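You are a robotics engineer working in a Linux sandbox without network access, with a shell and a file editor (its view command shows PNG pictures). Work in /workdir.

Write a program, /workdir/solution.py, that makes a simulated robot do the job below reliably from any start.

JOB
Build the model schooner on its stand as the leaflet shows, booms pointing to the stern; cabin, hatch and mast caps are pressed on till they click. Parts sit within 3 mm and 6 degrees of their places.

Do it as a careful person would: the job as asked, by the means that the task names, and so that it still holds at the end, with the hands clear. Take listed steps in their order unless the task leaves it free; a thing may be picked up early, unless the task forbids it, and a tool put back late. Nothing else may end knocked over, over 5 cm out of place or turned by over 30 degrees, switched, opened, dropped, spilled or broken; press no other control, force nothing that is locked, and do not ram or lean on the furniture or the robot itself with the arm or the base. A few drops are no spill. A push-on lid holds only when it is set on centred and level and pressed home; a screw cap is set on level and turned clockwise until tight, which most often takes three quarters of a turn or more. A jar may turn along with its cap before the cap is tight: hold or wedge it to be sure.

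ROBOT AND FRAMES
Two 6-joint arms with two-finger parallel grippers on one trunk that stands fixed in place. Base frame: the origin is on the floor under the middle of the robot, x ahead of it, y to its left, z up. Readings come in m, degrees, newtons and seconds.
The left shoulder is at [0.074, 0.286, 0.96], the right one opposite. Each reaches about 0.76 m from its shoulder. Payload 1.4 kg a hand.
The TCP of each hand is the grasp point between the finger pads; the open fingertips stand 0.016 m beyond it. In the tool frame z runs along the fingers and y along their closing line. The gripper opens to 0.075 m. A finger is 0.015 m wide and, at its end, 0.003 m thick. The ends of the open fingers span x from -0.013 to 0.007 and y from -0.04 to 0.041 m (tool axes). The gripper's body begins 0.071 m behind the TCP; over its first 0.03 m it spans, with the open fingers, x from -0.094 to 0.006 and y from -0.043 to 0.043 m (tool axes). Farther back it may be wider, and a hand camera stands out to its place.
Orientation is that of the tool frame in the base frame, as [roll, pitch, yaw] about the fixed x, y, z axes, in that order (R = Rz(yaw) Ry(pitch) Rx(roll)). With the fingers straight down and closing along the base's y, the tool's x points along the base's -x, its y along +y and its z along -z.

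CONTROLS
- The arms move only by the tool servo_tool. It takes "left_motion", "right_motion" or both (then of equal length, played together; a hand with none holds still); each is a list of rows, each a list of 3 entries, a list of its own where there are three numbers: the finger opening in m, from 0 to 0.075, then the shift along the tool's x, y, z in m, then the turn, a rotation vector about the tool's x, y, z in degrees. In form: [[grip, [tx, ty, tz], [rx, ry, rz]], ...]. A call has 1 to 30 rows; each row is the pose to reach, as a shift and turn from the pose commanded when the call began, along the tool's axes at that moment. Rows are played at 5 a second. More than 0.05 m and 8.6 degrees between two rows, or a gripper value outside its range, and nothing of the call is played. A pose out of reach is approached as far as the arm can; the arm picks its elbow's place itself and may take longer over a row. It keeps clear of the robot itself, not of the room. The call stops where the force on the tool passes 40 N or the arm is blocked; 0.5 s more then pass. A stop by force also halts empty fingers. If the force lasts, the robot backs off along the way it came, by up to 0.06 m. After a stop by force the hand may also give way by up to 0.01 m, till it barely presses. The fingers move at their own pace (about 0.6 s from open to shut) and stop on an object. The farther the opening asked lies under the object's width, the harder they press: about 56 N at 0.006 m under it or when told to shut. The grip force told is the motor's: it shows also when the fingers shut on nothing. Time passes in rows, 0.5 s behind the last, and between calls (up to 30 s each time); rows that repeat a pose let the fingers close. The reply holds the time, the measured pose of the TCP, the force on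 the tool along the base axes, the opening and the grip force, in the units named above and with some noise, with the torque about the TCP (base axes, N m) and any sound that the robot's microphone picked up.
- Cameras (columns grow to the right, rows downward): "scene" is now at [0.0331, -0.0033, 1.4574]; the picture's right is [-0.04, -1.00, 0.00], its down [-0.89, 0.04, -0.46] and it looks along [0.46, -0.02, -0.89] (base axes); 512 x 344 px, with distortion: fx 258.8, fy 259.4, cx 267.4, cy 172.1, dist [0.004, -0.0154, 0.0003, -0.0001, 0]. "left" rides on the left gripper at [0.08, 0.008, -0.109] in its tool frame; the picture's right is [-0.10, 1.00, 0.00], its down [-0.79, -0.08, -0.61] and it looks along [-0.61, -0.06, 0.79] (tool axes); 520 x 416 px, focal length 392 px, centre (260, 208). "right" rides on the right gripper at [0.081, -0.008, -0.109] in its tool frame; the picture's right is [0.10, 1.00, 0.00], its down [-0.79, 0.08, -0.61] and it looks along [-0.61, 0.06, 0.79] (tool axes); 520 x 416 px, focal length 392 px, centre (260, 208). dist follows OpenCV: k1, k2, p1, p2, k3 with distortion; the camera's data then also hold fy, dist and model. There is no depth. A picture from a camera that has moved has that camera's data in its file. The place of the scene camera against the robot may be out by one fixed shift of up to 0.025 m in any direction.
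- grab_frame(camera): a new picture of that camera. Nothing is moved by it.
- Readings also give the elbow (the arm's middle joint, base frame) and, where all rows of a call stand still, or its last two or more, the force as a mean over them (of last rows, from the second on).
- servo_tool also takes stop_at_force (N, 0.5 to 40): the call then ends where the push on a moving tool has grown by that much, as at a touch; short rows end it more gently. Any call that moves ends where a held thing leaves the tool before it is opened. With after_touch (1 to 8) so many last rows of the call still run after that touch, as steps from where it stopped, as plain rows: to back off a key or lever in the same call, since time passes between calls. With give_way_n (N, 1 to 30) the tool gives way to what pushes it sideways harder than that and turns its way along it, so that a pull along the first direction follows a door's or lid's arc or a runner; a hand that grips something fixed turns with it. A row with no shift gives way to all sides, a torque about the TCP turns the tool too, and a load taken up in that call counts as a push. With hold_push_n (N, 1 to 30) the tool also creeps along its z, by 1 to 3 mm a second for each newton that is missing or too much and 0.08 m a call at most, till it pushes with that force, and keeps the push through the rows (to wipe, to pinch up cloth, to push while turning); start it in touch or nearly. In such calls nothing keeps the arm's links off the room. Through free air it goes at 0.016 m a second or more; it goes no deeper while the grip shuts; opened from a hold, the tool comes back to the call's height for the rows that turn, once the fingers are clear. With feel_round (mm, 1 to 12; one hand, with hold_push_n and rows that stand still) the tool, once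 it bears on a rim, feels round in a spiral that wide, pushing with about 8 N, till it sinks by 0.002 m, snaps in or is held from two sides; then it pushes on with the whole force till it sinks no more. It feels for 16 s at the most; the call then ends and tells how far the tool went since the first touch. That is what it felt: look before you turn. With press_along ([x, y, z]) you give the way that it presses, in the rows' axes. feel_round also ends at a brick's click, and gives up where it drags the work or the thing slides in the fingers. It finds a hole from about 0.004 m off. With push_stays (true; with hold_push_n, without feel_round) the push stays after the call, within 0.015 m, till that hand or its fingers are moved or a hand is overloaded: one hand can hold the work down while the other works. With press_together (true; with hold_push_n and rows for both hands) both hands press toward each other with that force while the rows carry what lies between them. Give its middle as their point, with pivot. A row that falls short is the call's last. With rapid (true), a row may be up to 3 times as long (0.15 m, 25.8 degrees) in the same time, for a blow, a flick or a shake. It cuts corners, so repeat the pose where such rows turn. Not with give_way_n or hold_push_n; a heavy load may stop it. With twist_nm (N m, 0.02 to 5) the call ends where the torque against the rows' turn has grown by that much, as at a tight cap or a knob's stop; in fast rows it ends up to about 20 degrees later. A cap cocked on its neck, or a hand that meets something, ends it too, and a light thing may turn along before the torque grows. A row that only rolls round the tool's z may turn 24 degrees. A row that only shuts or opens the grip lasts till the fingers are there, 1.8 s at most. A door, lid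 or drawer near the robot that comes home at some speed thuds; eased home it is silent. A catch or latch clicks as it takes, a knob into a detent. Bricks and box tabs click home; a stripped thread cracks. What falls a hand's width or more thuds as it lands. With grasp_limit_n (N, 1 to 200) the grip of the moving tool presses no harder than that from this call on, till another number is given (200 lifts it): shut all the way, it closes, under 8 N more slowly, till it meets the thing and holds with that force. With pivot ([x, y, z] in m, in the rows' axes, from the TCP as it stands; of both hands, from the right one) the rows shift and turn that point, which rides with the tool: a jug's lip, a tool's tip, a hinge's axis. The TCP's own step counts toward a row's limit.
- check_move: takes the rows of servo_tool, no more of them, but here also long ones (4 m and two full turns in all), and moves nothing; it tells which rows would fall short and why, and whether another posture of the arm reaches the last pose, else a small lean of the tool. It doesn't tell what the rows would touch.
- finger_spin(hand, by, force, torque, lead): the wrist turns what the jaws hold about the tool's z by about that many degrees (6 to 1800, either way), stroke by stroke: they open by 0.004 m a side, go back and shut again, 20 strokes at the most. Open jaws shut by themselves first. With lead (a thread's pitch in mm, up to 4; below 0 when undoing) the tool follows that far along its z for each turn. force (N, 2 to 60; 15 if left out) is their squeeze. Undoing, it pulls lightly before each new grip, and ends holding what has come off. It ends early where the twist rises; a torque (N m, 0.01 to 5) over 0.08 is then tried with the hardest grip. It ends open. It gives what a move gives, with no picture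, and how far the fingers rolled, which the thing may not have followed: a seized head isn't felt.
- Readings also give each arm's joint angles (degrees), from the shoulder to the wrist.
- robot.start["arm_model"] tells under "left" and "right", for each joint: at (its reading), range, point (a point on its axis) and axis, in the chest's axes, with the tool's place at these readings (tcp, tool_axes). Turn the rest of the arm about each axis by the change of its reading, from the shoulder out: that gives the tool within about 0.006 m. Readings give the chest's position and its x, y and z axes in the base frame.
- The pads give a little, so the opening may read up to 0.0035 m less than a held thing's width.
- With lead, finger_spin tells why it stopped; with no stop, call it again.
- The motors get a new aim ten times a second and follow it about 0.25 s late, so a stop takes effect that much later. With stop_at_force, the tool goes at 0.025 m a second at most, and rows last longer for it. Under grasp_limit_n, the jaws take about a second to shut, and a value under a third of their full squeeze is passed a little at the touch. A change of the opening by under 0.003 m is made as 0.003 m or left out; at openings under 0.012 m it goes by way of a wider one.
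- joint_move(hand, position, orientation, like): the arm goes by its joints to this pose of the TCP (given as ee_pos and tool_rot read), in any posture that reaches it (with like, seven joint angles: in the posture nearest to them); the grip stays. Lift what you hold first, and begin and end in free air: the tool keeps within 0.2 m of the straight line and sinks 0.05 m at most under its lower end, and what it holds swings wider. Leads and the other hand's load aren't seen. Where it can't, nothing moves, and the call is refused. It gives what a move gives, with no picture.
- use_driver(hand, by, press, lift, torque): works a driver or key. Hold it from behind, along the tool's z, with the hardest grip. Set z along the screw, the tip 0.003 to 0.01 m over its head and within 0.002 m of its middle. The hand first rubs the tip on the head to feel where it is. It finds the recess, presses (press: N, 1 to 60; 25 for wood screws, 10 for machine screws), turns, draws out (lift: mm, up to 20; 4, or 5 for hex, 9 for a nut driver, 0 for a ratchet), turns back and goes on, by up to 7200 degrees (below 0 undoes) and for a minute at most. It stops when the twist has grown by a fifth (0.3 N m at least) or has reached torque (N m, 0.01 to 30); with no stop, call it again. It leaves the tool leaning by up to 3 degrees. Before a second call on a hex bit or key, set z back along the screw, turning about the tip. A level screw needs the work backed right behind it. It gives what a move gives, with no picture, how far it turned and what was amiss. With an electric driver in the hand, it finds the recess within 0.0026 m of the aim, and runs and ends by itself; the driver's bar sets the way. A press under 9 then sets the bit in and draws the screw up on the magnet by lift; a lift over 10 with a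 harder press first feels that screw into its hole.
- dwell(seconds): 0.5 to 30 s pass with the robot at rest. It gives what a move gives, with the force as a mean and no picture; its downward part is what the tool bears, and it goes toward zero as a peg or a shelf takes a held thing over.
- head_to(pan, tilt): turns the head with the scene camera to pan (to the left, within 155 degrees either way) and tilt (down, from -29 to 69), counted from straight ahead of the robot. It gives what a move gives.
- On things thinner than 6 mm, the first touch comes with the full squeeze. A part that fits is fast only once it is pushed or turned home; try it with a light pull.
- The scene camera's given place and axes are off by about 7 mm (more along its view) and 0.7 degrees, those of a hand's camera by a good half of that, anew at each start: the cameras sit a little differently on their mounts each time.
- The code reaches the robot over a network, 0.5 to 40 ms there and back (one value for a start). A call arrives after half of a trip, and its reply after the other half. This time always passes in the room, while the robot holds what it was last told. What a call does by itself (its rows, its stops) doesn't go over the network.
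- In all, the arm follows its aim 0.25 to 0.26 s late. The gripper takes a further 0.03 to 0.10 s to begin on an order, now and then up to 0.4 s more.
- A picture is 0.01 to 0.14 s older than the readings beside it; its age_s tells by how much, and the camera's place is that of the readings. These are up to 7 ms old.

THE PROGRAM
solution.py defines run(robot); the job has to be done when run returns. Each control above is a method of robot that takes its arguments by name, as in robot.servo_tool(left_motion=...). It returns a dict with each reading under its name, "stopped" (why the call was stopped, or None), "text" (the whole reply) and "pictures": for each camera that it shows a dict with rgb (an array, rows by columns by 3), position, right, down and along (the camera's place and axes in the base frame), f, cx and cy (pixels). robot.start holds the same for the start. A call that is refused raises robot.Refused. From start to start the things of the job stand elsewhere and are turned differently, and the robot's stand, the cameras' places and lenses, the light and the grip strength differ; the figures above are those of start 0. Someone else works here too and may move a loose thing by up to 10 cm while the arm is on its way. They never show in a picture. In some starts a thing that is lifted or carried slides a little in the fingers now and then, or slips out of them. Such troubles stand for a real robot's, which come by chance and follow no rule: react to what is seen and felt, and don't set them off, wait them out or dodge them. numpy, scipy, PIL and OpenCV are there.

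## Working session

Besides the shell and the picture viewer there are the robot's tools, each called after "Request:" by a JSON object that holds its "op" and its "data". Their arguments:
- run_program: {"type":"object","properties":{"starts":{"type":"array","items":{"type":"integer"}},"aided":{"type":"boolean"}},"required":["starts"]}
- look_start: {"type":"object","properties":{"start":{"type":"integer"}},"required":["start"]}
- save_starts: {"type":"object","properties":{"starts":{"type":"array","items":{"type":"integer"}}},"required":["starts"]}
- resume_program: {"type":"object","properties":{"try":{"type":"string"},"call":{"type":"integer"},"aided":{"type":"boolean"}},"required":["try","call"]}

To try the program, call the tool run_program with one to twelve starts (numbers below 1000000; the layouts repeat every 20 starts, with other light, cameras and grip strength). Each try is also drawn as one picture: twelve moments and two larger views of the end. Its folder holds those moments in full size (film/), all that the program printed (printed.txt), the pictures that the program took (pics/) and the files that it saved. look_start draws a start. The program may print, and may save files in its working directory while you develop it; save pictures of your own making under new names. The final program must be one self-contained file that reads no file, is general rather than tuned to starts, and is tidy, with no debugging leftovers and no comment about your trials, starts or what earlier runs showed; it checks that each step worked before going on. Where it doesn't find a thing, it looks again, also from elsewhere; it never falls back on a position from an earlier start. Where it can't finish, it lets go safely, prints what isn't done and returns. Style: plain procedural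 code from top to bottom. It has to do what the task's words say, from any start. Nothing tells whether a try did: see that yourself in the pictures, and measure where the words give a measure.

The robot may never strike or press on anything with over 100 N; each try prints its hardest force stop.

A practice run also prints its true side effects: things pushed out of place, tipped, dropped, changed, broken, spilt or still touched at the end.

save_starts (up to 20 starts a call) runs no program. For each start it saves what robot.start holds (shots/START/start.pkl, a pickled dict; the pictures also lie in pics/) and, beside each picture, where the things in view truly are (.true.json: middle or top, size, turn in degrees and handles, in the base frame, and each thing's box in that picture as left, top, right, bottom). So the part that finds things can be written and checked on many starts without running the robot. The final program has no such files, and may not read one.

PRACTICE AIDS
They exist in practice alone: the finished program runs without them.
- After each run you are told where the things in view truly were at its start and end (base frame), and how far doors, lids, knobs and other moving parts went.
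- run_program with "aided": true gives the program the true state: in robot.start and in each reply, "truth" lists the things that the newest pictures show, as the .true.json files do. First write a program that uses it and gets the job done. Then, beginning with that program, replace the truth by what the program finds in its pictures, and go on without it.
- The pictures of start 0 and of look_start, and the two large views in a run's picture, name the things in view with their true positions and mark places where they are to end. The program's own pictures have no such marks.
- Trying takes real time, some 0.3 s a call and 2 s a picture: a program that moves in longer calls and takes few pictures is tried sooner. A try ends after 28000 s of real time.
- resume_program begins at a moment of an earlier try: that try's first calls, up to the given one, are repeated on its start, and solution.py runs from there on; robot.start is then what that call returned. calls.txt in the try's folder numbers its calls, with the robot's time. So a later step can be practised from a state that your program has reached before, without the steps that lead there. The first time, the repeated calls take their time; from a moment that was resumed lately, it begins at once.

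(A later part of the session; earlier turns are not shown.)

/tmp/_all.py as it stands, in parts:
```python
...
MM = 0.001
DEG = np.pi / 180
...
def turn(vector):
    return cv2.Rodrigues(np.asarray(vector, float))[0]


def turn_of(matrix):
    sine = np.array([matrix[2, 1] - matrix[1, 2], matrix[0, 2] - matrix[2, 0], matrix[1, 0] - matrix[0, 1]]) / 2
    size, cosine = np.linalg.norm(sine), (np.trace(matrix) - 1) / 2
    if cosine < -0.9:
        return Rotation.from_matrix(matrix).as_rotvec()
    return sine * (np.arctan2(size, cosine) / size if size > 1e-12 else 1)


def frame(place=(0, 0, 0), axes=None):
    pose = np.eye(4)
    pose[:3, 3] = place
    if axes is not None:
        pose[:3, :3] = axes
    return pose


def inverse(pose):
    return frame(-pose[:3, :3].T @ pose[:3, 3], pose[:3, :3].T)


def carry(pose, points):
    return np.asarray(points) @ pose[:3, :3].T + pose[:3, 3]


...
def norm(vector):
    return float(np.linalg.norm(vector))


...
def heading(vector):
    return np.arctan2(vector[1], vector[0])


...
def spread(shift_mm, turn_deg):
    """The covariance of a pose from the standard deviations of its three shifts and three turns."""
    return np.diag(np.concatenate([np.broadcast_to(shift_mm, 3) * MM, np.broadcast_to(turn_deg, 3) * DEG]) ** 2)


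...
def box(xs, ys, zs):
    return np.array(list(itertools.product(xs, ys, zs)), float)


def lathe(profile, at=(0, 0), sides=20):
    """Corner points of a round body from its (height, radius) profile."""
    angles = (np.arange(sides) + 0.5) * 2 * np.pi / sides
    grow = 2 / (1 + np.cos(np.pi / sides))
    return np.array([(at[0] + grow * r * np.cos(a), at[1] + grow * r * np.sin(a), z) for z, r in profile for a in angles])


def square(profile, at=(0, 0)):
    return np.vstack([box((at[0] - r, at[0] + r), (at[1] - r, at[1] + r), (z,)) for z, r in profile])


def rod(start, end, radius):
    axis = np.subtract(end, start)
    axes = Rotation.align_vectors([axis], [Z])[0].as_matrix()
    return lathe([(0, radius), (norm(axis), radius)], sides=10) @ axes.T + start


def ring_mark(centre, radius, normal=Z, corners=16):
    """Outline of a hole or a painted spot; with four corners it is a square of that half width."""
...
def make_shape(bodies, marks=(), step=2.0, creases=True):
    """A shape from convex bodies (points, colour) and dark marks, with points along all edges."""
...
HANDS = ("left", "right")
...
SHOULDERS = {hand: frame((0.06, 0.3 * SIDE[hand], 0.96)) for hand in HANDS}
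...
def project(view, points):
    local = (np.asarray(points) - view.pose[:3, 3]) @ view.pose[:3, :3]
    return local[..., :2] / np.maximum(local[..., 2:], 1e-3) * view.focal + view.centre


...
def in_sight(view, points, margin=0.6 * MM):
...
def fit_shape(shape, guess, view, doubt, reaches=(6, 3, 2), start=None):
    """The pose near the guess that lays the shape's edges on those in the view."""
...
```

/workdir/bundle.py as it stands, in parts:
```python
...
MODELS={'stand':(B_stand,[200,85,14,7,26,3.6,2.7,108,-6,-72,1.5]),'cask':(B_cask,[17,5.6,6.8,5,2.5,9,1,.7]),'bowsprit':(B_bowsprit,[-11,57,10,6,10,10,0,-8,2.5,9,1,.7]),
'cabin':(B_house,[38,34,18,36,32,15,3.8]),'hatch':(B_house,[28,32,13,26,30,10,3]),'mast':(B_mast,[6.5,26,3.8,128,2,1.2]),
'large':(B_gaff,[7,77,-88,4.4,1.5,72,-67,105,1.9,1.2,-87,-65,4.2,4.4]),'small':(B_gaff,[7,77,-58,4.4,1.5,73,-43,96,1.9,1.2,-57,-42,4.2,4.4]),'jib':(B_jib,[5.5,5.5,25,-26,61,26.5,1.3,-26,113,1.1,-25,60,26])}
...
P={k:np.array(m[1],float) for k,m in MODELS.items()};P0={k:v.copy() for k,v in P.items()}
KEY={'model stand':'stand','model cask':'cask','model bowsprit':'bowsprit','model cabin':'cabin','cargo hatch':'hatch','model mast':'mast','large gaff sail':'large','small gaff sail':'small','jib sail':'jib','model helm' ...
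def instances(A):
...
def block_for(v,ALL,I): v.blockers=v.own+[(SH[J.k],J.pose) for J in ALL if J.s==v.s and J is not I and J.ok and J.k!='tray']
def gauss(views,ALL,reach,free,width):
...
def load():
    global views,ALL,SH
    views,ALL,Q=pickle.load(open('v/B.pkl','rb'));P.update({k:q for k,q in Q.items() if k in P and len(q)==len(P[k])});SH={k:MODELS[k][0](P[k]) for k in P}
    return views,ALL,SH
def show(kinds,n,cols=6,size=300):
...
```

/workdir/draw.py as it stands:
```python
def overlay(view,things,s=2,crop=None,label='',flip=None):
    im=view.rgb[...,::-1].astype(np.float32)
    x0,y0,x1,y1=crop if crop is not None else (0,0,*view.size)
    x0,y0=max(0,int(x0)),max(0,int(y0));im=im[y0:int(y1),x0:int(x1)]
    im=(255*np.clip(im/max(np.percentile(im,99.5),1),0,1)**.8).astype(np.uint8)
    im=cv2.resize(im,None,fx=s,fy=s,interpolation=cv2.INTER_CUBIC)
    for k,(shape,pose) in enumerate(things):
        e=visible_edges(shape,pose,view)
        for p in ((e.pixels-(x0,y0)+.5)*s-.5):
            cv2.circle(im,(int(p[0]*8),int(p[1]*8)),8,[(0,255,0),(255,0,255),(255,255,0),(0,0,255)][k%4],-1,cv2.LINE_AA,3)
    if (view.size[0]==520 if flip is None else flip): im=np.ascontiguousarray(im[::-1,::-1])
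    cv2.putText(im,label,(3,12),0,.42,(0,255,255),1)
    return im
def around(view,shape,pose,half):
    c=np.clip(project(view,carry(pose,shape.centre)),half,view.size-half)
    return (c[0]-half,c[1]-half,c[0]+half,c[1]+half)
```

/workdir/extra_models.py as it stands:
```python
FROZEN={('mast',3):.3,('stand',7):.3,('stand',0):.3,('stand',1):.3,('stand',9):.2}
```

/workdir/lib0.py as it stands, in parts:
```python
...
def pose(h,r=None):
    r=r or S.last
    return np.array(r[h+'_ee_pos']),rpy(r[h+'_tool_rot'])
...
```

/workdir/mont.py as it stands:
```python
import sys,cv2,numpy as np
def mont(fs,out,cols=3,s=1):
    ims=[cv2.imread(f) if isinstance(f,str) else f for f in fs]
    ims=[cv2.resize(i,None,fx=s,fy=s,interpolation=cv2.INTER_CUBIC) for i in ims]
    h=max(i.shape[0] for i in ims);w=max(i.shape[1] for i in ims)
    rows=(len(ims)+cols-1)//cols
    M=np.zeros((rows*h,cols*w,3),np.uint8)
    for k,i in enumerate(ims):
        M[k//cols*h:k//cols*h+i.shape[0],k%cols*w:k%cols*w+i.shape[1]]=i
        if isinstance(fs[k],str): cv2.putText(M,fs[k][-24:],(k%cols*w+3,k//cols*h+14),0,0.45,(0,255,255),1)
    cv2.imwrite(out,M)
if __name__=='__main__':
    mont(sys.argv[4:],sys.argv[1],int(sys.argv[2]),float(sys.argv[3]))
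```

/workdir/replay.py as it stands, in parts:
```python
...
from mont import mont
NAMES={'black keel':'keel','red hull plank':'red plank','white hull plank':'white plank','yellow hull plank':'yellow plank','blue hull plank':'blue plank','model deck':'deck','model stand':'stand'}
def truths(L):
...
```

View /workdir/v/a.png

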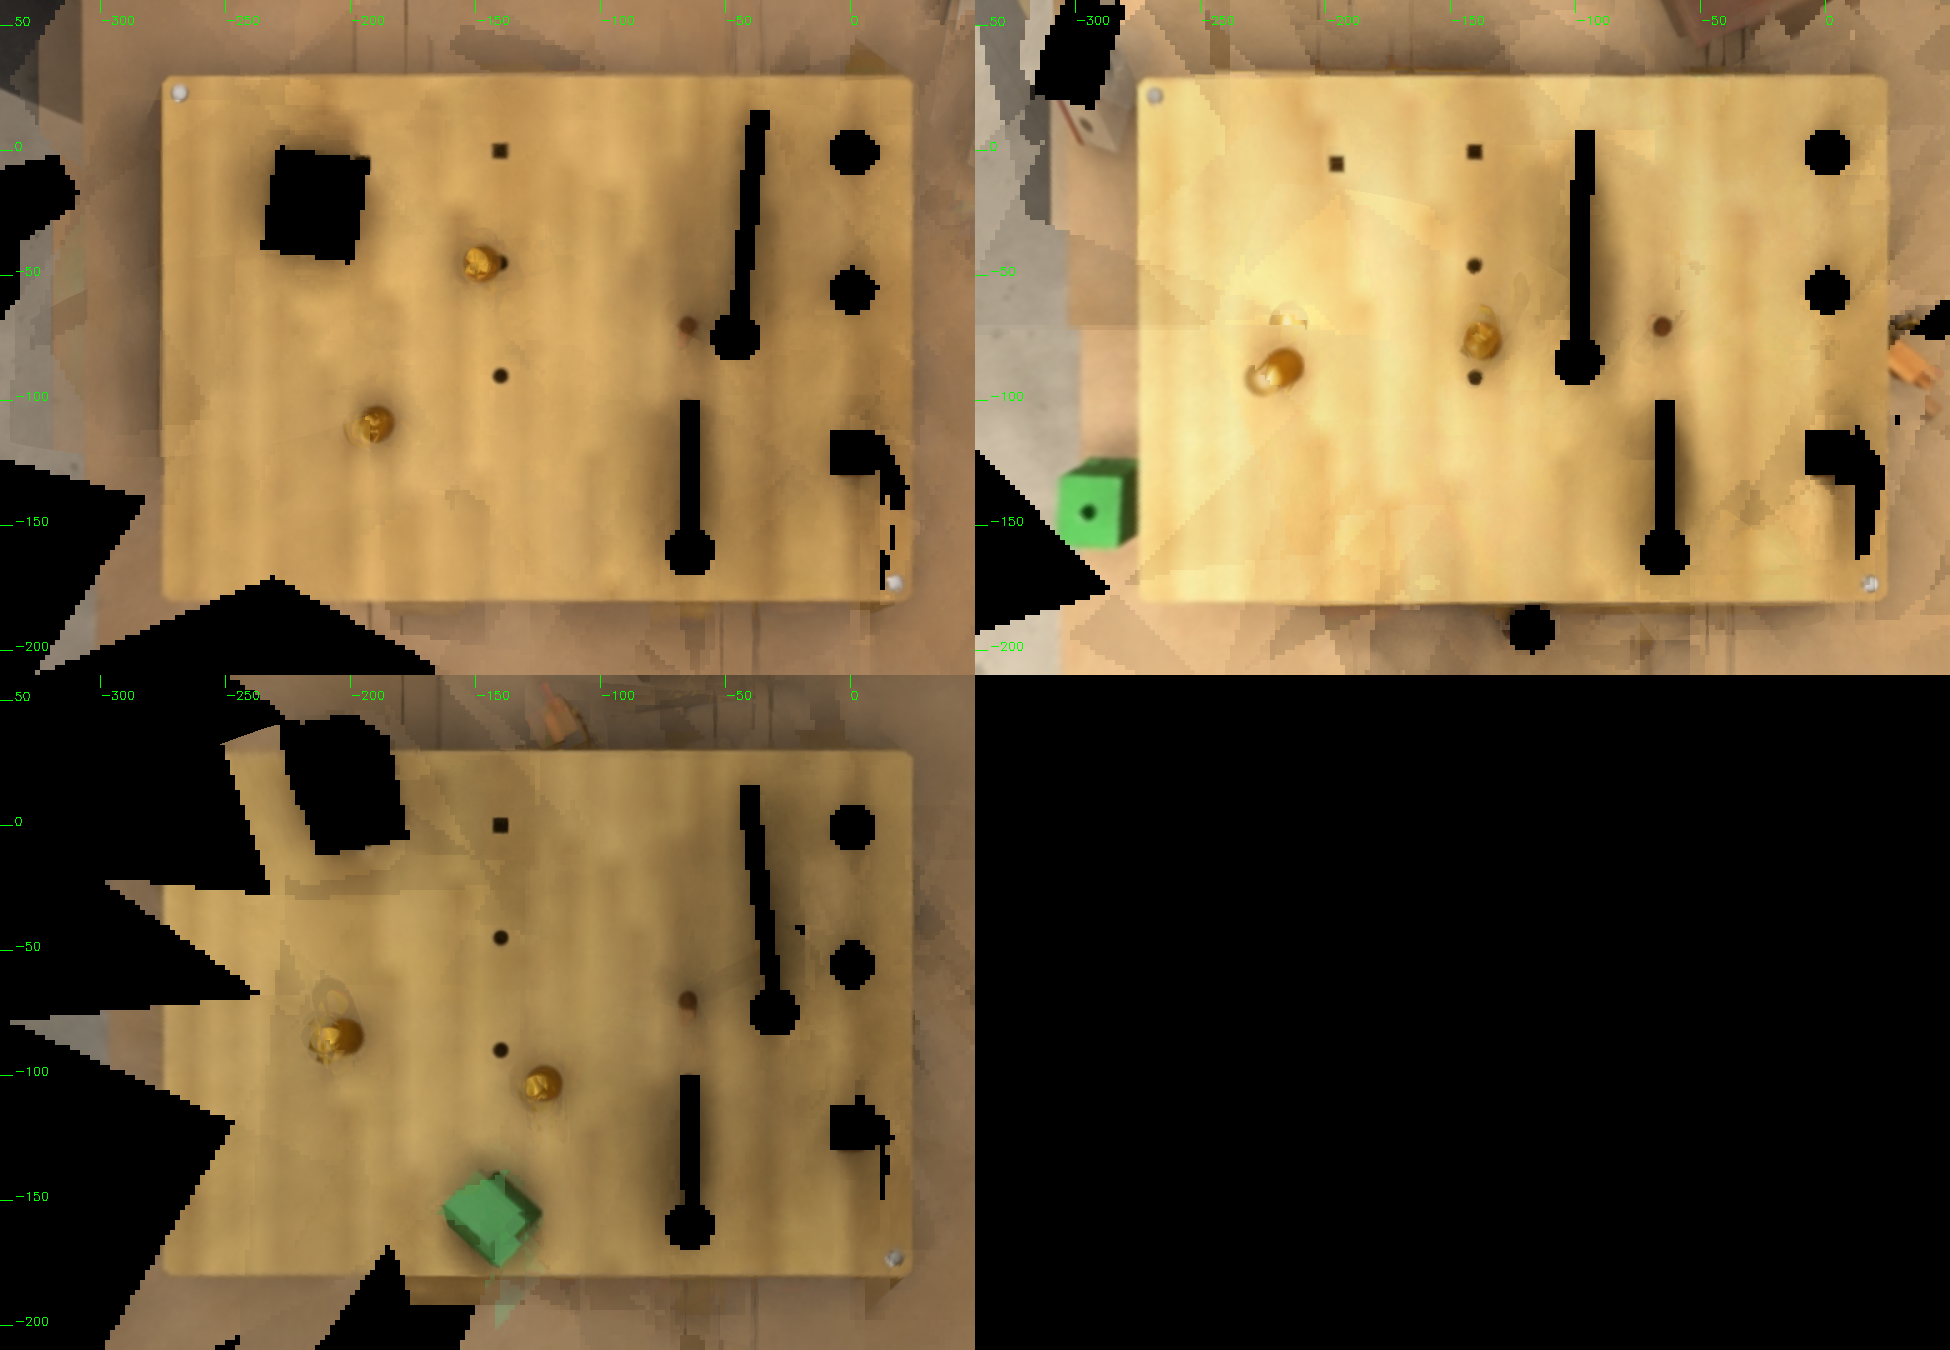

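```bash
cd /workdir && cat > t13.py <<'E'
import bundle as B
from bundle import *
views,ALL,SH=B.load();ims=[]
CAPS={16:[(-148,-45),(-189,-110)],9:[(-137,-77),(-217,-87)],3:[(-203,-85),(-123,-104)]}
for s in (16,9,3):
    ms=sorted([I for I in ALL if I.s==s and I.k=='mast'],key=lambda I:-I.pose[1,3]);d=ms[0].pose[:3,3]-ms[1].pose[:3,3]
    F=frame(ms[0].pose[:3,3],turn(Z*(heading(d)-np.pi/2)))
    for c in CAPS[s]:
        p=carry(F,np.array([*c,7])*MM);L=[]
        for v in views:
            if v.s==s:
                B.block_for(v,ALL,None)
                if in_sight(v,p[None],8*MM).all(): L.append((norm(v.pose[:3,3]-p),v.i,v))
        for d,i,v in sorted(L)[:3]:
            u=np.clip(project(v,p),25,v.size-25).astype(int);ims.append(overlay(v,[],6,(*(u-25),*(u+25)),f'{s}:{i} {d:.2f}'))
mont(ims,'v/a.png',6)
L=pickle.load(open('runs/006_start17/log.pkl','rb'));print([(i,l['name']) for i,l in enumerate(L)])
E
python t13.py; cat lg.py
```

```text
[(0, 's'), (1, 'grip'), (2, 'grip'), (3, 'grip'), (4, 'grip'), (5, 'grip'), (6, 'grip'), (7, 'grip'), (8, 'grip'), (9, 'grip'), (10, 'grip'), (11, 'grip'), (12, 'grip'), (13, 'cabin'), (14, 'cabin'), (15, 'cabin'), (16, 'cabin'), (17, 'hatch'), (18, 'hatch'), (19, 'hatch'), (20, 'cask'), (21, 'cask'), (22, 'cask'), (23, 'cask'), (24, 'cask2'), (25, 'cask2'), (26, 'cask2'), (27, 'cask2'), (28, 'helm'), (29, 'helm'), (30, 'helm'), (31, 'helm'), (32, 'bowsprit'), (33, 'bowsprit'), (34, 'bowsprit'), (35, 'tray'), (36, 'tray'), (37, 'tray'), (38, 'tray'), (39, 'tray'), (40, 'gripper'), (41, 'gripper'), (42, 'gripper'), (43, 'gripper'), (44, 'gripper'), (45, 'gripper')]
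import sys,pickle,cv2,numpy as np
from mont import mont
def prep(l,i,crop=None):
    im=l['pic']['rgb'][...,::-1].astype(np.float32)
    if l['cam']!='scene': im=im[::-1,::-1]
    if crop: im=im[crop[1]:crop[3],crop[0]:crop[2]]
    im=np.ascontiguousarray((255*np.clip(im/np.percentile(im,99.5),0,1)**.8).astype(np.uint8))
    cv2.putText(im,f"{i} {l['name']}",(3,10),0,0.35,(0,255,255),1);return im
if __name__=='__main__':
    L=pickle.load(open(sys.argv[1]+'/log.pkl','rb'));names=sys.argv[4].split(',')
    crop=list(map(int,sys.argv[5].split(','))) if len(sys.argv)>5 else None
    mont([prep(l,i,crop) for i,l in enumerate(L) if l['name'] in names or str(i) in names],'v/a.png',int(sys.argv[2]),float(sys.argv[3]))
```

View /workdir/v/a.png

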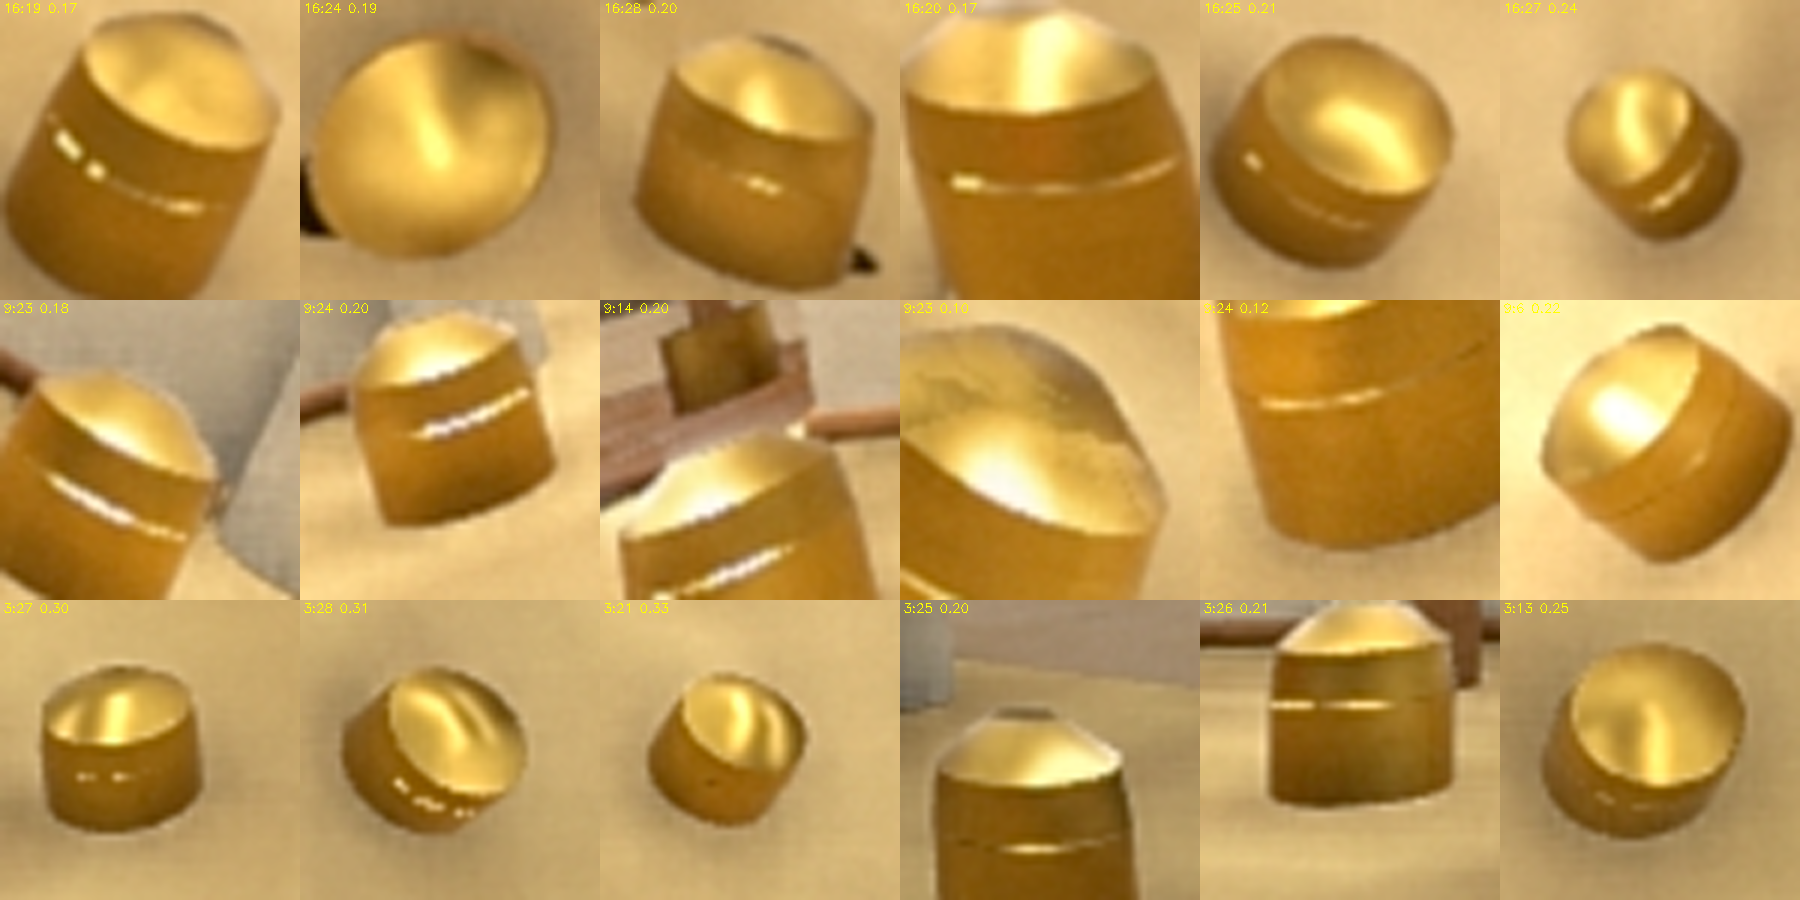

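```bash
cd /workdir && python lg.py runs/006_start17 4 3 helm,hatch,13 190,220,340,380
```

```text
(no output)
```

View /workdir/v/a.png

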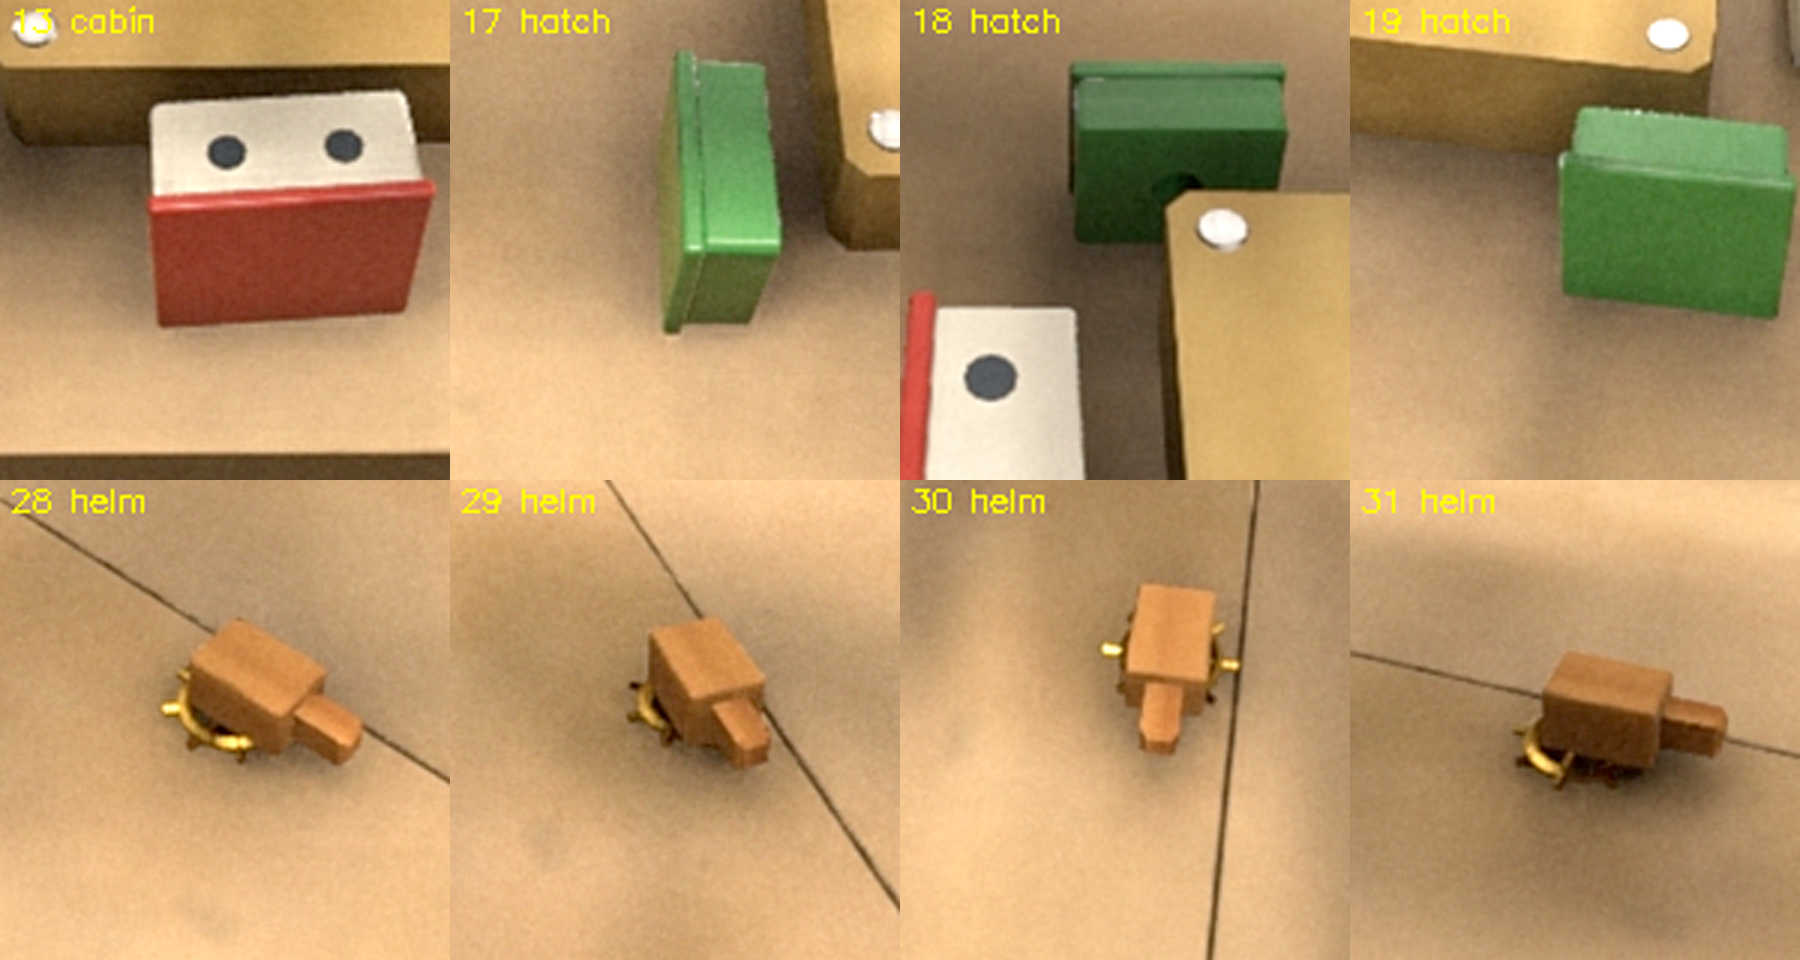

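```bash
cd /workdir && cat > extra_models.py <<'E'
FROZEN={('mast',3):.3,('stand',7):.3,('stand',0):.3,('stand',1):.3,('stand',9):.2,('tray',4):.1}
def B_cap(p):
    r0,z1,r1,z2,r2,z3=p
    return make_shape([(lathe([(0,r0),(z1,r0),(z2,r1),(z3,r2)]),'a')],step=1.5)
def B_tray(p):
    x0,x1,y0,y1,H,c,a,b,sq,rd,pr,ph,d,e,f=p
    pts=np.vstack([box((x0+c,x1-c),(y0,y1),(-H,0)),box((x0,x1),(y0+c,y1-c),(-H,0))])
    return make_shape([(pts,'a'),(lathe([(0,pr),(ph,pr)],(-65,-70)),'b')],[ring_mark((a,0,0),sq,Z,4),ring_mark((b,d,0),sq,Z,4),ring_mark((a,e,0),rd),ring_mark((a,f,0),rd)],step=5)
MODELS['cap']=(B_cap,[7.7,8,7.2,12.5,2.5,16.5]);MODELS['tray']=(B_tray,[-275,25,-180,30,24,3,-140,-195,3,3,3.7,25,-5,-45,-90])
E
cat > t14.py <<'E'
import bundle as B
from bundle import *
views,ALL,SH=B.load();ims=[]
CAPS={16:[(-148,-45),(-189,-110)],9:[(-137,-77),(-217,-87)],3:[(-203,-85),(-123,-104)]}
for s in (16,9,3):
    ms=sorted([I for I in ALL if I.s==s and I.k=='mast'],key=lambda I:-I.pose[1,3]);d=ms[0].pose[:3,3]-ms[1].pose[:3,3]
    F=frame(ms[0].pose[:3,3],turn(Z*(heading(d)-np.pi/2)))
    def add(k,p,d): ALL.append(Record(s=s,k=k,pose=p,guess=p,ok=True,doubt=d))
    add('tray',F,spread((1,1,.05),(.05,.05,1)))
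    for c in CAPS[s]: add('cap',F@frame(np.array([*c,0])*MM),spread((3,3,.05),.1))
    if s==3: add('hatch',F@frame(np.array([-143,-156,0])*MM,turn(Z*50*DEG)),spread((3,3,.1),(.2,.2,10)))
    if s==9: add('hatch',F@frame(np.array([-290,-142,-11])*MM,turn(X*np.pi)),spread((3,3,.3),(.2,.2,10)))
for I in ALL:
    if I.k=='hatch' and I.ok:
        def sc(p):
            fs=[]
            for v in views:
                if v.s==I.s and norm(v.pose[:3,3]-p[:3,3])<.3: B.block_for(v,ALL,I);fs.append(fit_shape(SH[I.k],p,v,spread((3,3,.2),(.2,.2,10)),(8,4,2)))
            return sum(f.support*f.count for f in fs)/(sum(f.count for f in fs)+1)
        I.pose=I.guess=max([I.pose@frame((0,0,0),turn(Z*a*DEG)) for a in range(0,180,15)],key=sc);print(sc(I.pose))
for r,w in((8,4),(6,3),(4,2)): gauss(views,ALL,r,[],w)
for r,w in((5,2),(4,1.5),(4,1.2),(3,1),(3,1),(3,.8)): gauss(views,ALL,r,list(P),w)
for k in P: print(k,P[k].round(2).tolist())
for s in (16,9,3):
    F=[I for I in ALL if I.s==s and I.k=='tray'][0].pose
    print(s,[(I.k,(carry(inverse(F),I.pose[:3,3])/MM).round(1).tolist(),(turn_of((inverse(F)@I.pose)[:3,:3]@turn(Z*np.pi/2))/DEG).round(1).tolist()) for I in ALL if I.s==s and I.k in('mast','large','small','jib')])
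B.show(['cap','hatch','stand','tray'],6)
E
python t14.py | tail -22 | cut -c1-420
```

```text
3 {'cask': np.float64(0.67), 'large': np.float64(0.7), 'small': np.float64(0.68), 'tray': np.float64(0.73), 'cap': np.float64(0.73), 'mast': np.float64(0.8), 'jib': np.float64(0.65), 'stand': np.float64(0.74), 'red p': np.float64(0.77), 'cabin': np.float64(0.66), 'keel': np.float64(0.66), 'white': np.float64(0.84), 'yello': np.float64(0.89), 'blue ': np.float64(0.79), 'deck': np.float64(0.78), 'bowsp': np.float64(0.7
3 {'cask': np.float64(0.62), 'large': np.float64(0.66), 'small': np.float64(0.64), 'tray': np.float64(0.69), 'cap': np.float64(0.69), 'mast': np.float64(0.76), 'jib': np.float64(0.61), 'stand': np.float64(0.69), 'red p': np.float64(0.72), 'cabin': np.float64(0.61), 'keel': np.float64(0.61), 'white': np.float64(0.81), 'yello': np.float64(0.86), 'blue ': np.float64(0.74), 'deck': np.float64(0.74), 'bowsp': np.float64(0
stand [199.0, 83.38, 14.71, 7.6, 27.1, 3.8, 2.75, 107.68, -5.91, -72.05, 2.45]
cask [16.66, 5.67, 6.85, 3.63, 2.42, 9.1, 0.8, 0.83]
bowsprit [-11.88, 55.93, 10.16, 5.08, 9.85, 9.89, -0.03, 12.62, 2.63, 9.19, 1.06, 1.29]
cabin [37.74, 33.31, 17.62, 35.83, 31.81, 15.15, 3.65]
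hatch [27.47, 31.18, 12.7, 24.98, 29.13, 11.09, 3.0]
mast [6.22, 26.24, 3.73, 127.45, 1.08, 1.57]
large [6.84, 77.69, -87.99, 3.85, 0.27, 72.52, -65.18, 103.85, 1.86, 1.08, -87.94, -65.33, 3.96, 3.53]
small [6.83, 77.57, -59.04, 3.85, 0.27, 72.34, -42.84, 94.82, 1.85, 1.08, -57.9, -42.93, 4.03, 3.56]
jib [5.28, 5.8, 25.81, -23.56, 58.64, 24.91, 0.14, -29.36, 112.05, 1.07, -23.24, 58.87, 24.85]
keel [-91.15, 150.05, 18.13, -99.92, 179.43, 25.88]
red plank [-100.17, 178.98, 22.13, -110.74, 209.77, 42.72]
white plank [-111.6, 209.71, 41.83, -120.27, 234.2, 52.71]
yellow plank [-118.55, 231.06, 50.77, -126.86, 251.33, 56.32]
blue plank [-126.23, 249.04, 54.92, -132.06, 263.92, 57.89]
deck [-129.82, 260.09, 58.63, -133.87, 268.35, 58.92]
cap [7.27, 7.11, 7.02, 11.43, 3.38, 14.58]
tray [-275.11, 24.9, -180.16, 30.12, 23.68, 3.24, -140.08, -195.12, 2.95, 2.67, 3.46, 26.99, -5.04, -45.04, -90.04]
16 [('mast', [0.0, 0.0, 0.1], [-0.0, 0.0, -0.3]), ('mast', [-0.0, -55.0, 0.1], [-0.0, 0.1, 0.6]), ('large', [-46.8, -73.7, 0.5], [-0.7, 0.4, -5.9]), ('small', [-65.1, -159.7, 0.5], [-1.0, 0.3, -0.1]), ('jib', [-0.1, -120.4, 0.2], [-0.0, 0.1, 0.0])]
9 [('jib', [-0.1, -120.5, 0.3], [-0.1, 0.1, 0.1]), ('mast', [0.0, 0.1, 0.2], [-0.1, 0.1, -1.4]), ('mast', [0.1, -54.8, 0.2], [-0.0, 0.1, -1.4]), ('large', [-99.5, -83.0, 0.2], [-0.8, 0.3, -1.5]), ('small', [-65.0, -159.8, 0.5], [-1.2, 0.2, -0.1])]
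3 [('jib', [-0.1, -120.3, 0.3], [-0.1, 0.1, 0.1]), ('mast', [0.1, 0.0, 0.2], [-0.1, 0.0, -0.3]), ('mast', [0.1, -55.0, 0.2], [-0.1, 0.0, 0.1]), ('large', [-31.3, -73.8, 0.5], [-0.7, 0.3, 6.7]), ('small', [-65.1, -159.7, 0.8], [-1.1, 0.3, 0.0])]
```

View /workdir/v/a.png

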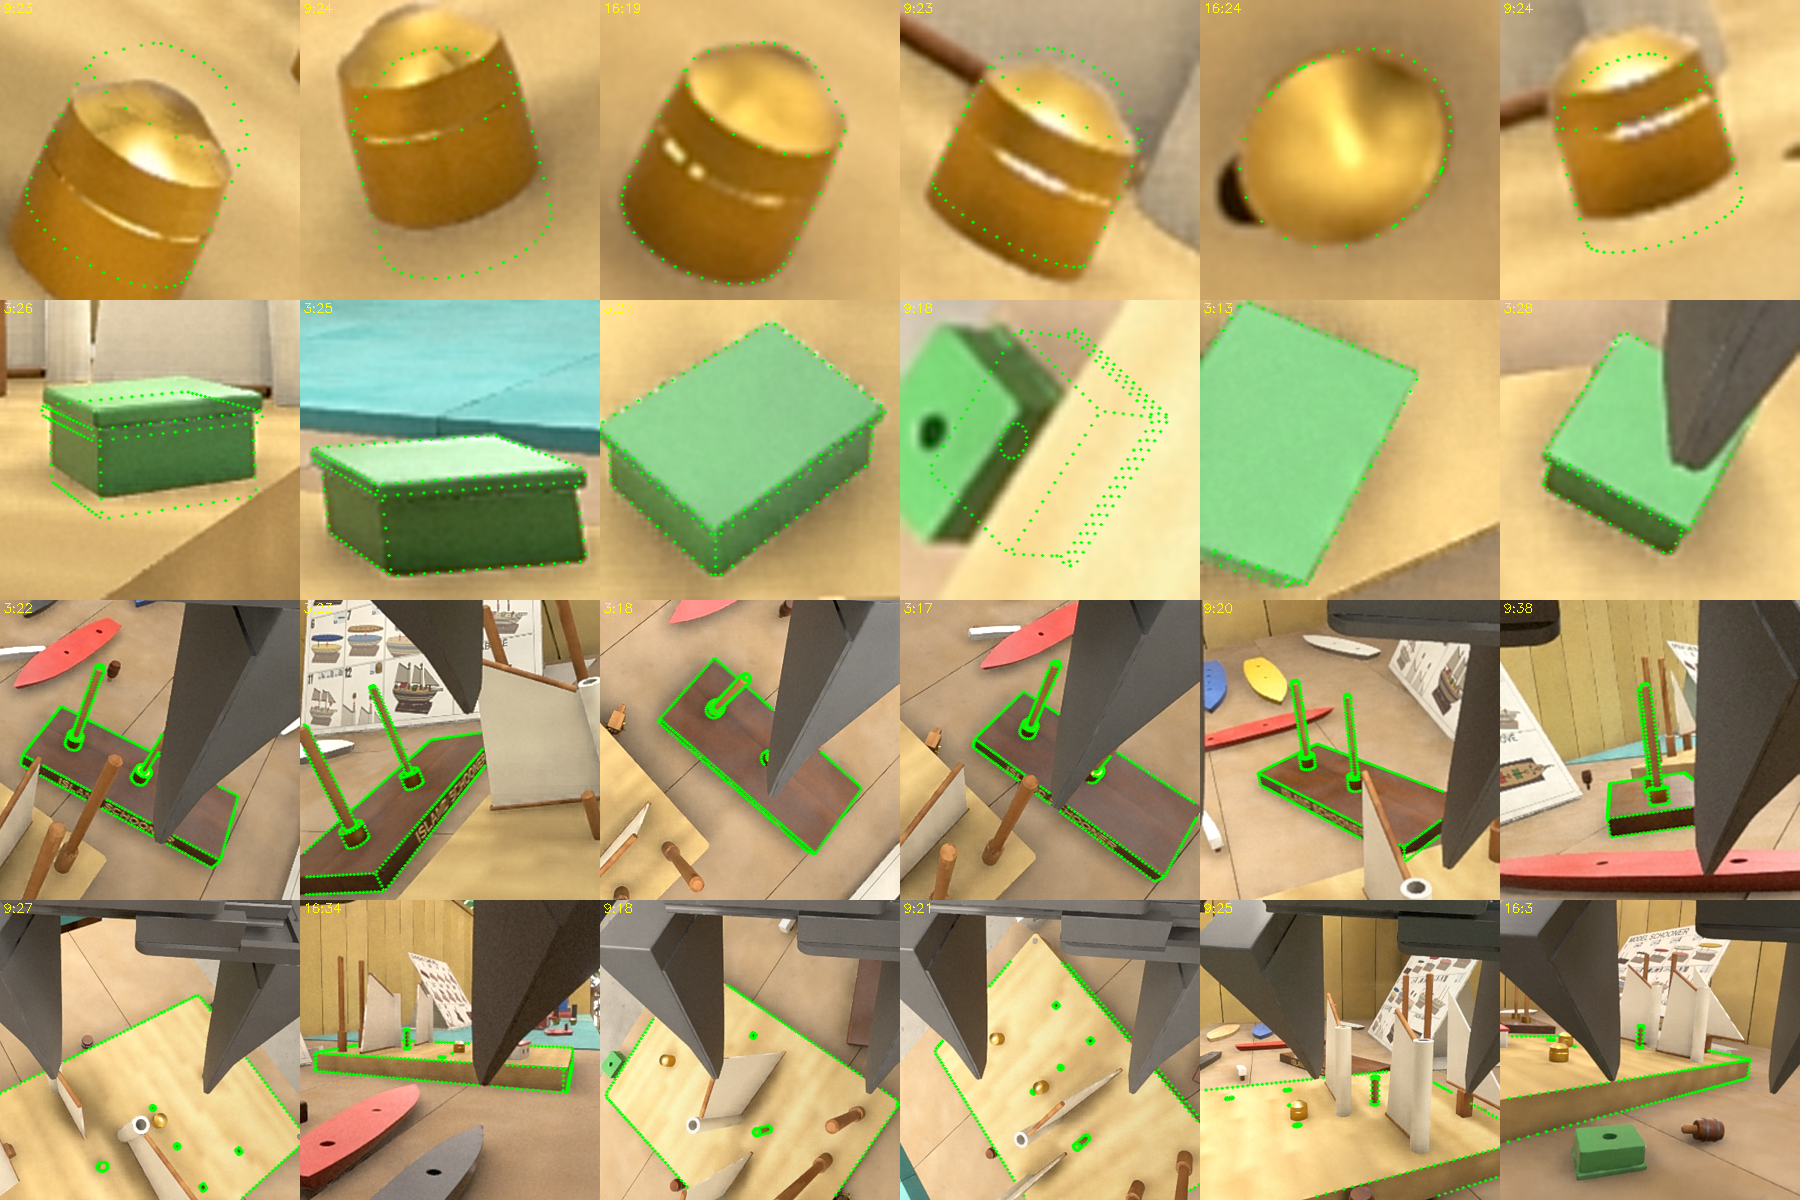

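```bash
cd /workdir && cat > src/b_parts.py <<'E'
# ---------------------------------------------------------------- the kit, in mm; x points to the bow

TABLE = 0.74
TRAY_TOP = TABLE + 24 * MM
STATIONS = np.array([0, 0.076, 0.162, 0.293, 0.48, 0.631, 0.736, 0.818, 0.893, 1])
BEAMS = np.array([0.563, 0.709, 0.849, 0.972, 1, 0.966, 0.854, 0.685, 0.459, 0.037])
STERN_PIN, MAIN_MAST, FORE_MAST = -72.0, -36.0, 40.0
KEEL_LEVEL, DECK_LEVEL, COLLAR, MAST_TOP = 27, 97, 26.3, 128
PIN_HOLES = [(STERN_PIN, 0, 3.9, 16), (0, 0, 2.9, 16)]
MAST_HOLES = [(MAIN_MAST, 0, 3.9, 16), (FORE_MAST, 0, 3.9, 16)]
PEG_HOLES = [(-114.5, 0, 2.95, 4), (66, 12, 2.7, 16), (66, -12, 2.7, 16), (91, 0, 2.95, 4), (112, 0, 2.95, 4)]
PLANKS = {  # underside and top as (stern, length, beam), thickness, colour, holes
    "keel": ((-91, 150, 18), (-99.9, 179.4, 25.9), 12, "black", PIN_HOLES),
    "red plank": ((-100.2, 179, 24), (-110.7, 209.8, 42.7), 12, "red", PIN_HOLES),
    "white plank": ((-111.2, 209.7, 42), (-120.2, 234, 52.7), 12, "white", PIN_HOLES),
    "yellow plank": ((-119, 232, 51), (-126.9, 251.3, 56.3), 12, "yellow", PIN_HOLES),
    "blue plank": ((-126.4, 249.5, 55), (-132, 263.9, 57.9), 12, "blue", PIN_HOLES + MAST_HOLES),
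    "deck": ((-131.5, 262.5, 58.3), (-133.8, 268.3, 58.9), 10, "pale wood", PIN_HOLES + MAST_HOLES + PEG_HOLES),
}
ROUND_PEG = (lathe([(-9, 1.7), (-8, 2.45), (0, 2.45)]), "wood")
SQUARE_PEG = (square([(-9, 1.6), (-8, 2.6), (0, 2.6)]), "wood")
TRAY_HOLES = [(-140, 0, 2.95, 4), (-195, -5, 2.95, 4), (-140, -45, 2.7, 16), (-140, -90, 2.7, 16)]


def hole_marks(holes, level):
    return [ring_mark((x, y, level), radius, Z, corners) for x, y, radius, corners in holes]


def plank_shape(underside, top, thickness, colour, holes):
    outline = [(stern + t * length, side * b * beam / 2, z) for t, b in zip(STATIONS, BEAMS) for side in (-1, 1)
               for (stern, length, beam), z in ((underside, 0), (top, thickness))]
    return make_shape([(np.array(outline), colour)], hole_marks(holes, thickness), step=4)


def house_shape(length, width, height, roof, walls, top, hole, portholes=()):
    """A deckhouse whose roof stands out all round, with the hole for a pin in its underside."""
    bodies = [(box((1 - length / 2, length / 2 - 1), (0.9 - width / 2, width / 2 - 0.9), (0, height - roof)), walls),
              (box((-length / 2, length / 2), (-width / 2, width / 2), (height - roof, height)), top)]
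    marks = [ring_mark((x, side * (width / 2 - 0.9), 8.5), 2.4, side * Y) for x in portholes for side in (1, -1)]
    return make_shape(bodies, marks + [ring_mark((0, 0, 0), hole, -Z)])


def cloth(corners):
    return np.array([(x, y, z) for x, z in corners for y in (-1.1, 1.1)]), "cloth"


def gaff_shape(boom, peak, height):
    bodies = [(lathe([(0, 6.85), (77.6, 6.85)]), "cloth"), cloth([(-5, 4), (-boom, 4), (-peak, height), (-5, 72)]),
              (rod((-6, 0, 3.4), (-boom - 1, 0, 3.4), 1.3), "wood"), (rod((-6, 0, 72.4), (-peak, 0, height), 1.85), "wood")]
    return make_shape(bodies, [ring_mark((0, 0, 77.6), 4), ring_mark((0, 0, 0), 4, -Z)], step=2.5)


def helm_shape():
    spokes = [(np.cos(a), np.sin(a)) for a in np.arange(4) * 45 * DEG]
    wheel = [(rod((7.4, -10 * a, 12 - 10 * b), (7.4, 10 * a, 12 + 10 * b), 0.8), "brass") for a, b in spokes]
    wheel.append((lathe([(6.5, 7.5), (8.4, 7.5)])[:, (2, 1, 0)] + (0, 0, 12), "brass"))
    shape = make_shape([(square([(0, 5.4), (16, 5.4)]), "wood"), SQUARE_PEG, *wheel], step=1.5)
    shape.shares *= np.where(shape.owners < 2, 1, 0.3)
    return shape


SHAPES = {name: plank_shape(*sizes) for name, sizes in PLANKS.items()} | {
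    "stand": make_shape([(box((-105.5, 93.5), (-41.8, 41.8), (0, 14.8)), "dark wood")]
                        + [(lathe([(14.8, 7.6), (KEEL_LEVEL, 7.6)], (x, 0)), "brass") for x in (STERN_PIN, 0)]
                        + [(lathe([(KEEL_LEVEL, r), (105.5, r), (107.8, r - 1.4)], (x, 0)), "wood")
                           for x, r in ((STERN_PIN, 3.8), (0, 2.75))], step=3),
    "tray": make_shape([(np.vstack([box((-272, 22), (-180, 30), (-24, 0)), box((-275, 25), (-177, 27), (-24, 0))]), "pale wood"),
                        (lathe([(0, 3.5), (27, 3.5)], (-65, -70)), "wood")], hole_marks(TRAY_HOLES, 0), step=5),
    "cabin": house_shape(37.8, 33.5, 17.8, 2.5, "white", "red", 3.7, (-8, 8)),
    "hatch": house_shape(27.5, 31.3, 12.8, 1.8, "green", "green", 2.9),
    "bowsprit": make_shape([(np.vstack([box((-11.9, 12.5), (-5.05, 5.05), (0, 9.9)), box((56,), (-2.55, 2.55), (0, 9.9))]), "white"),
                            SQUARE_PEG], step=1.5),
    "cask": make_shape([(lathe([(0, 5.7), (3.7, 6.85), (13, 6.85), (16.7, 5.7)]), "dark wood"), ROUND_PEG], step=1.5),
    "helm": helm_shape(),
    "mast": make_shape([(lathe([(0, 6.25), (COLLAR, 6.25)]), "wood"), (lathe([(-21, 2.7), (-19.5, 3.75), (0, 3.75)]), "wood"),
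                        (lathe([(COLLAR, 3.75), (MAST_TOP - 1.7, 3.75), (MAST_TOP - 0.3, 2.4)]), "wood")]),
    "jib": make_shape([(square([(0, 5.4), (25, 5.4)]), "wood"), SQUARE_PEG, cloth([(-23.3, 24.9), (59, 24.9), (-29.3, 112)]),
                       (rod((-24, 0, 24), (59.5, 0, 24), 1.3), "wood")], step=2.5),
    "small gaff": gaff_shape(58, 43, 94.8),
    "large gaff": gaff_shape(88, 65.3, 103.8),
    "cap": make_shape([(lathe([(0, 7.3), (7.1, 7.3), (11.4, 7), (14.6, 3.3)]), "brass")], [ring_mark((0, 0, 0), 3.9, -Z)], step=1.5),
}


E
cat dev.py; cat > top.py <<'E'
import dev;dev.load(globals());from dev import *
import json,glob
from mont import mont
KEY={'model stand':'stand','model cask':'cask','model bowsprit':'bowsprit','model cabin':'cabin','cargo hatch':'hatch','model mast':'mast','large gaff sail':'large gaff','small gaff sail':'small gaff','jib sail':'jib','model helm':'helm','black keel':'keel','red hull plank':'red plank','white hull plank':'white plank','yellow hull plank':'yellow plank','blue hull plank':'blue plank','model deck':'deck'}
COL={'keel':(0,0,0),'red plank':(0,0,255),'white plank':(200,200,200),'yellow plank':(0,200,220),'blue plank':(255,80,0),'deck':(90,160,220),'stand':(30,30,110),'hatch':(0,180,0),'cabin':(120,120,255),'helm':(0,120,255),'cask':(255,0,255),'bowsprit':(255,200,0)}
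def truth(s):
    T={}
    for f in glob.glob(f'shots/{s}/pics/*.true.json'):
        for t in json.load(open(f))['things']: T[(t['name'],tuple(t['centre']))]=t
    return list(T.values())
def px(p): return np.int32(np.c_[(.62-p[...,1].ravel())*400,(.8-p[...,0].ravel())*400])
if __name__=='__main__':
  ims=[]
  for s in range(20):
    im=np.full((300,490,3),255,np.uint8);T=truth(s)
    for h in HANDS:
        for r in(.45,.53): cv2.circle(im,tuple(px(SHOULDERS[h][:3,3])[0].tolist()),int(r*400),(200,230,200))
    m=sorted([t for t in T if t['name']=='model mast'],key=lambda t:-t['centre'][1])[0]
    cv2.polylines(im,[cv2.convexHull(px(carry(frame(m['centre'],turn(Z*(m['yaw']+90)*DEG)),SHAPES['tray'].corners)))],True,(100,180,200))
    for t in T:
        k=KEY.get(t['name'])
        if not k:continue
        R=turn(Z*t['yaw']*DEG);sh=SHAPES[k];P=frame(t['centre']-R@sh.centre,R)
        (cv2.polylines(im,[cv2.convexHull(px(carry(P,sh.corners)))],True,COL[k],2) if k=='stand' else cv2.fillPoly(im,[cv2.convexHull(px(carry(P,sh.corners)))],COL.get(k,(120,120,120))))
        if k=='stand':
            for x in(0,-.072): cv2.circle(im,tuple(px(carry(P,X*x))[0].tolist()),2,(0,0,0),-1)
        if k in('cabin','hatch','cask','bowsprit','helm'): cv2.putText(im,str(t['tilt']),tuple((px(P[:3,3])[0]+6).tolist()),0,.33,(0,0,0))
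    cv2.drawMarker(im,tuple(px(np.array([.35,0,0]))[0].tolist()),(0,0,0));cv2.putText(im,f'{s} n={len(T)}',(3,14),0,.5,(0,0,0));cv2.rectangle(im,(0,0),(489,299),(0,0,0));ims.append(im)
  mont(ims,'v/a.png',4)
E
python top.py
```

```text
import pickle,glob,sys,time
import numpy as np
np.set_printoptions(precision=3, suppress=True, linewidth=200)
def load(g,files=None):
    src=''.join(open(f).read() for f in sorted(glob.glob('/workdir/src/*.py')) if files is None or f.split('/')[-1][0] in files)
    open('/tmp/_all.py','w').write(src)
    exec(compile(src,'/tmp/_all.py','exec'),g)
    exec(open('/workdir/draw.py').read(),g)
```

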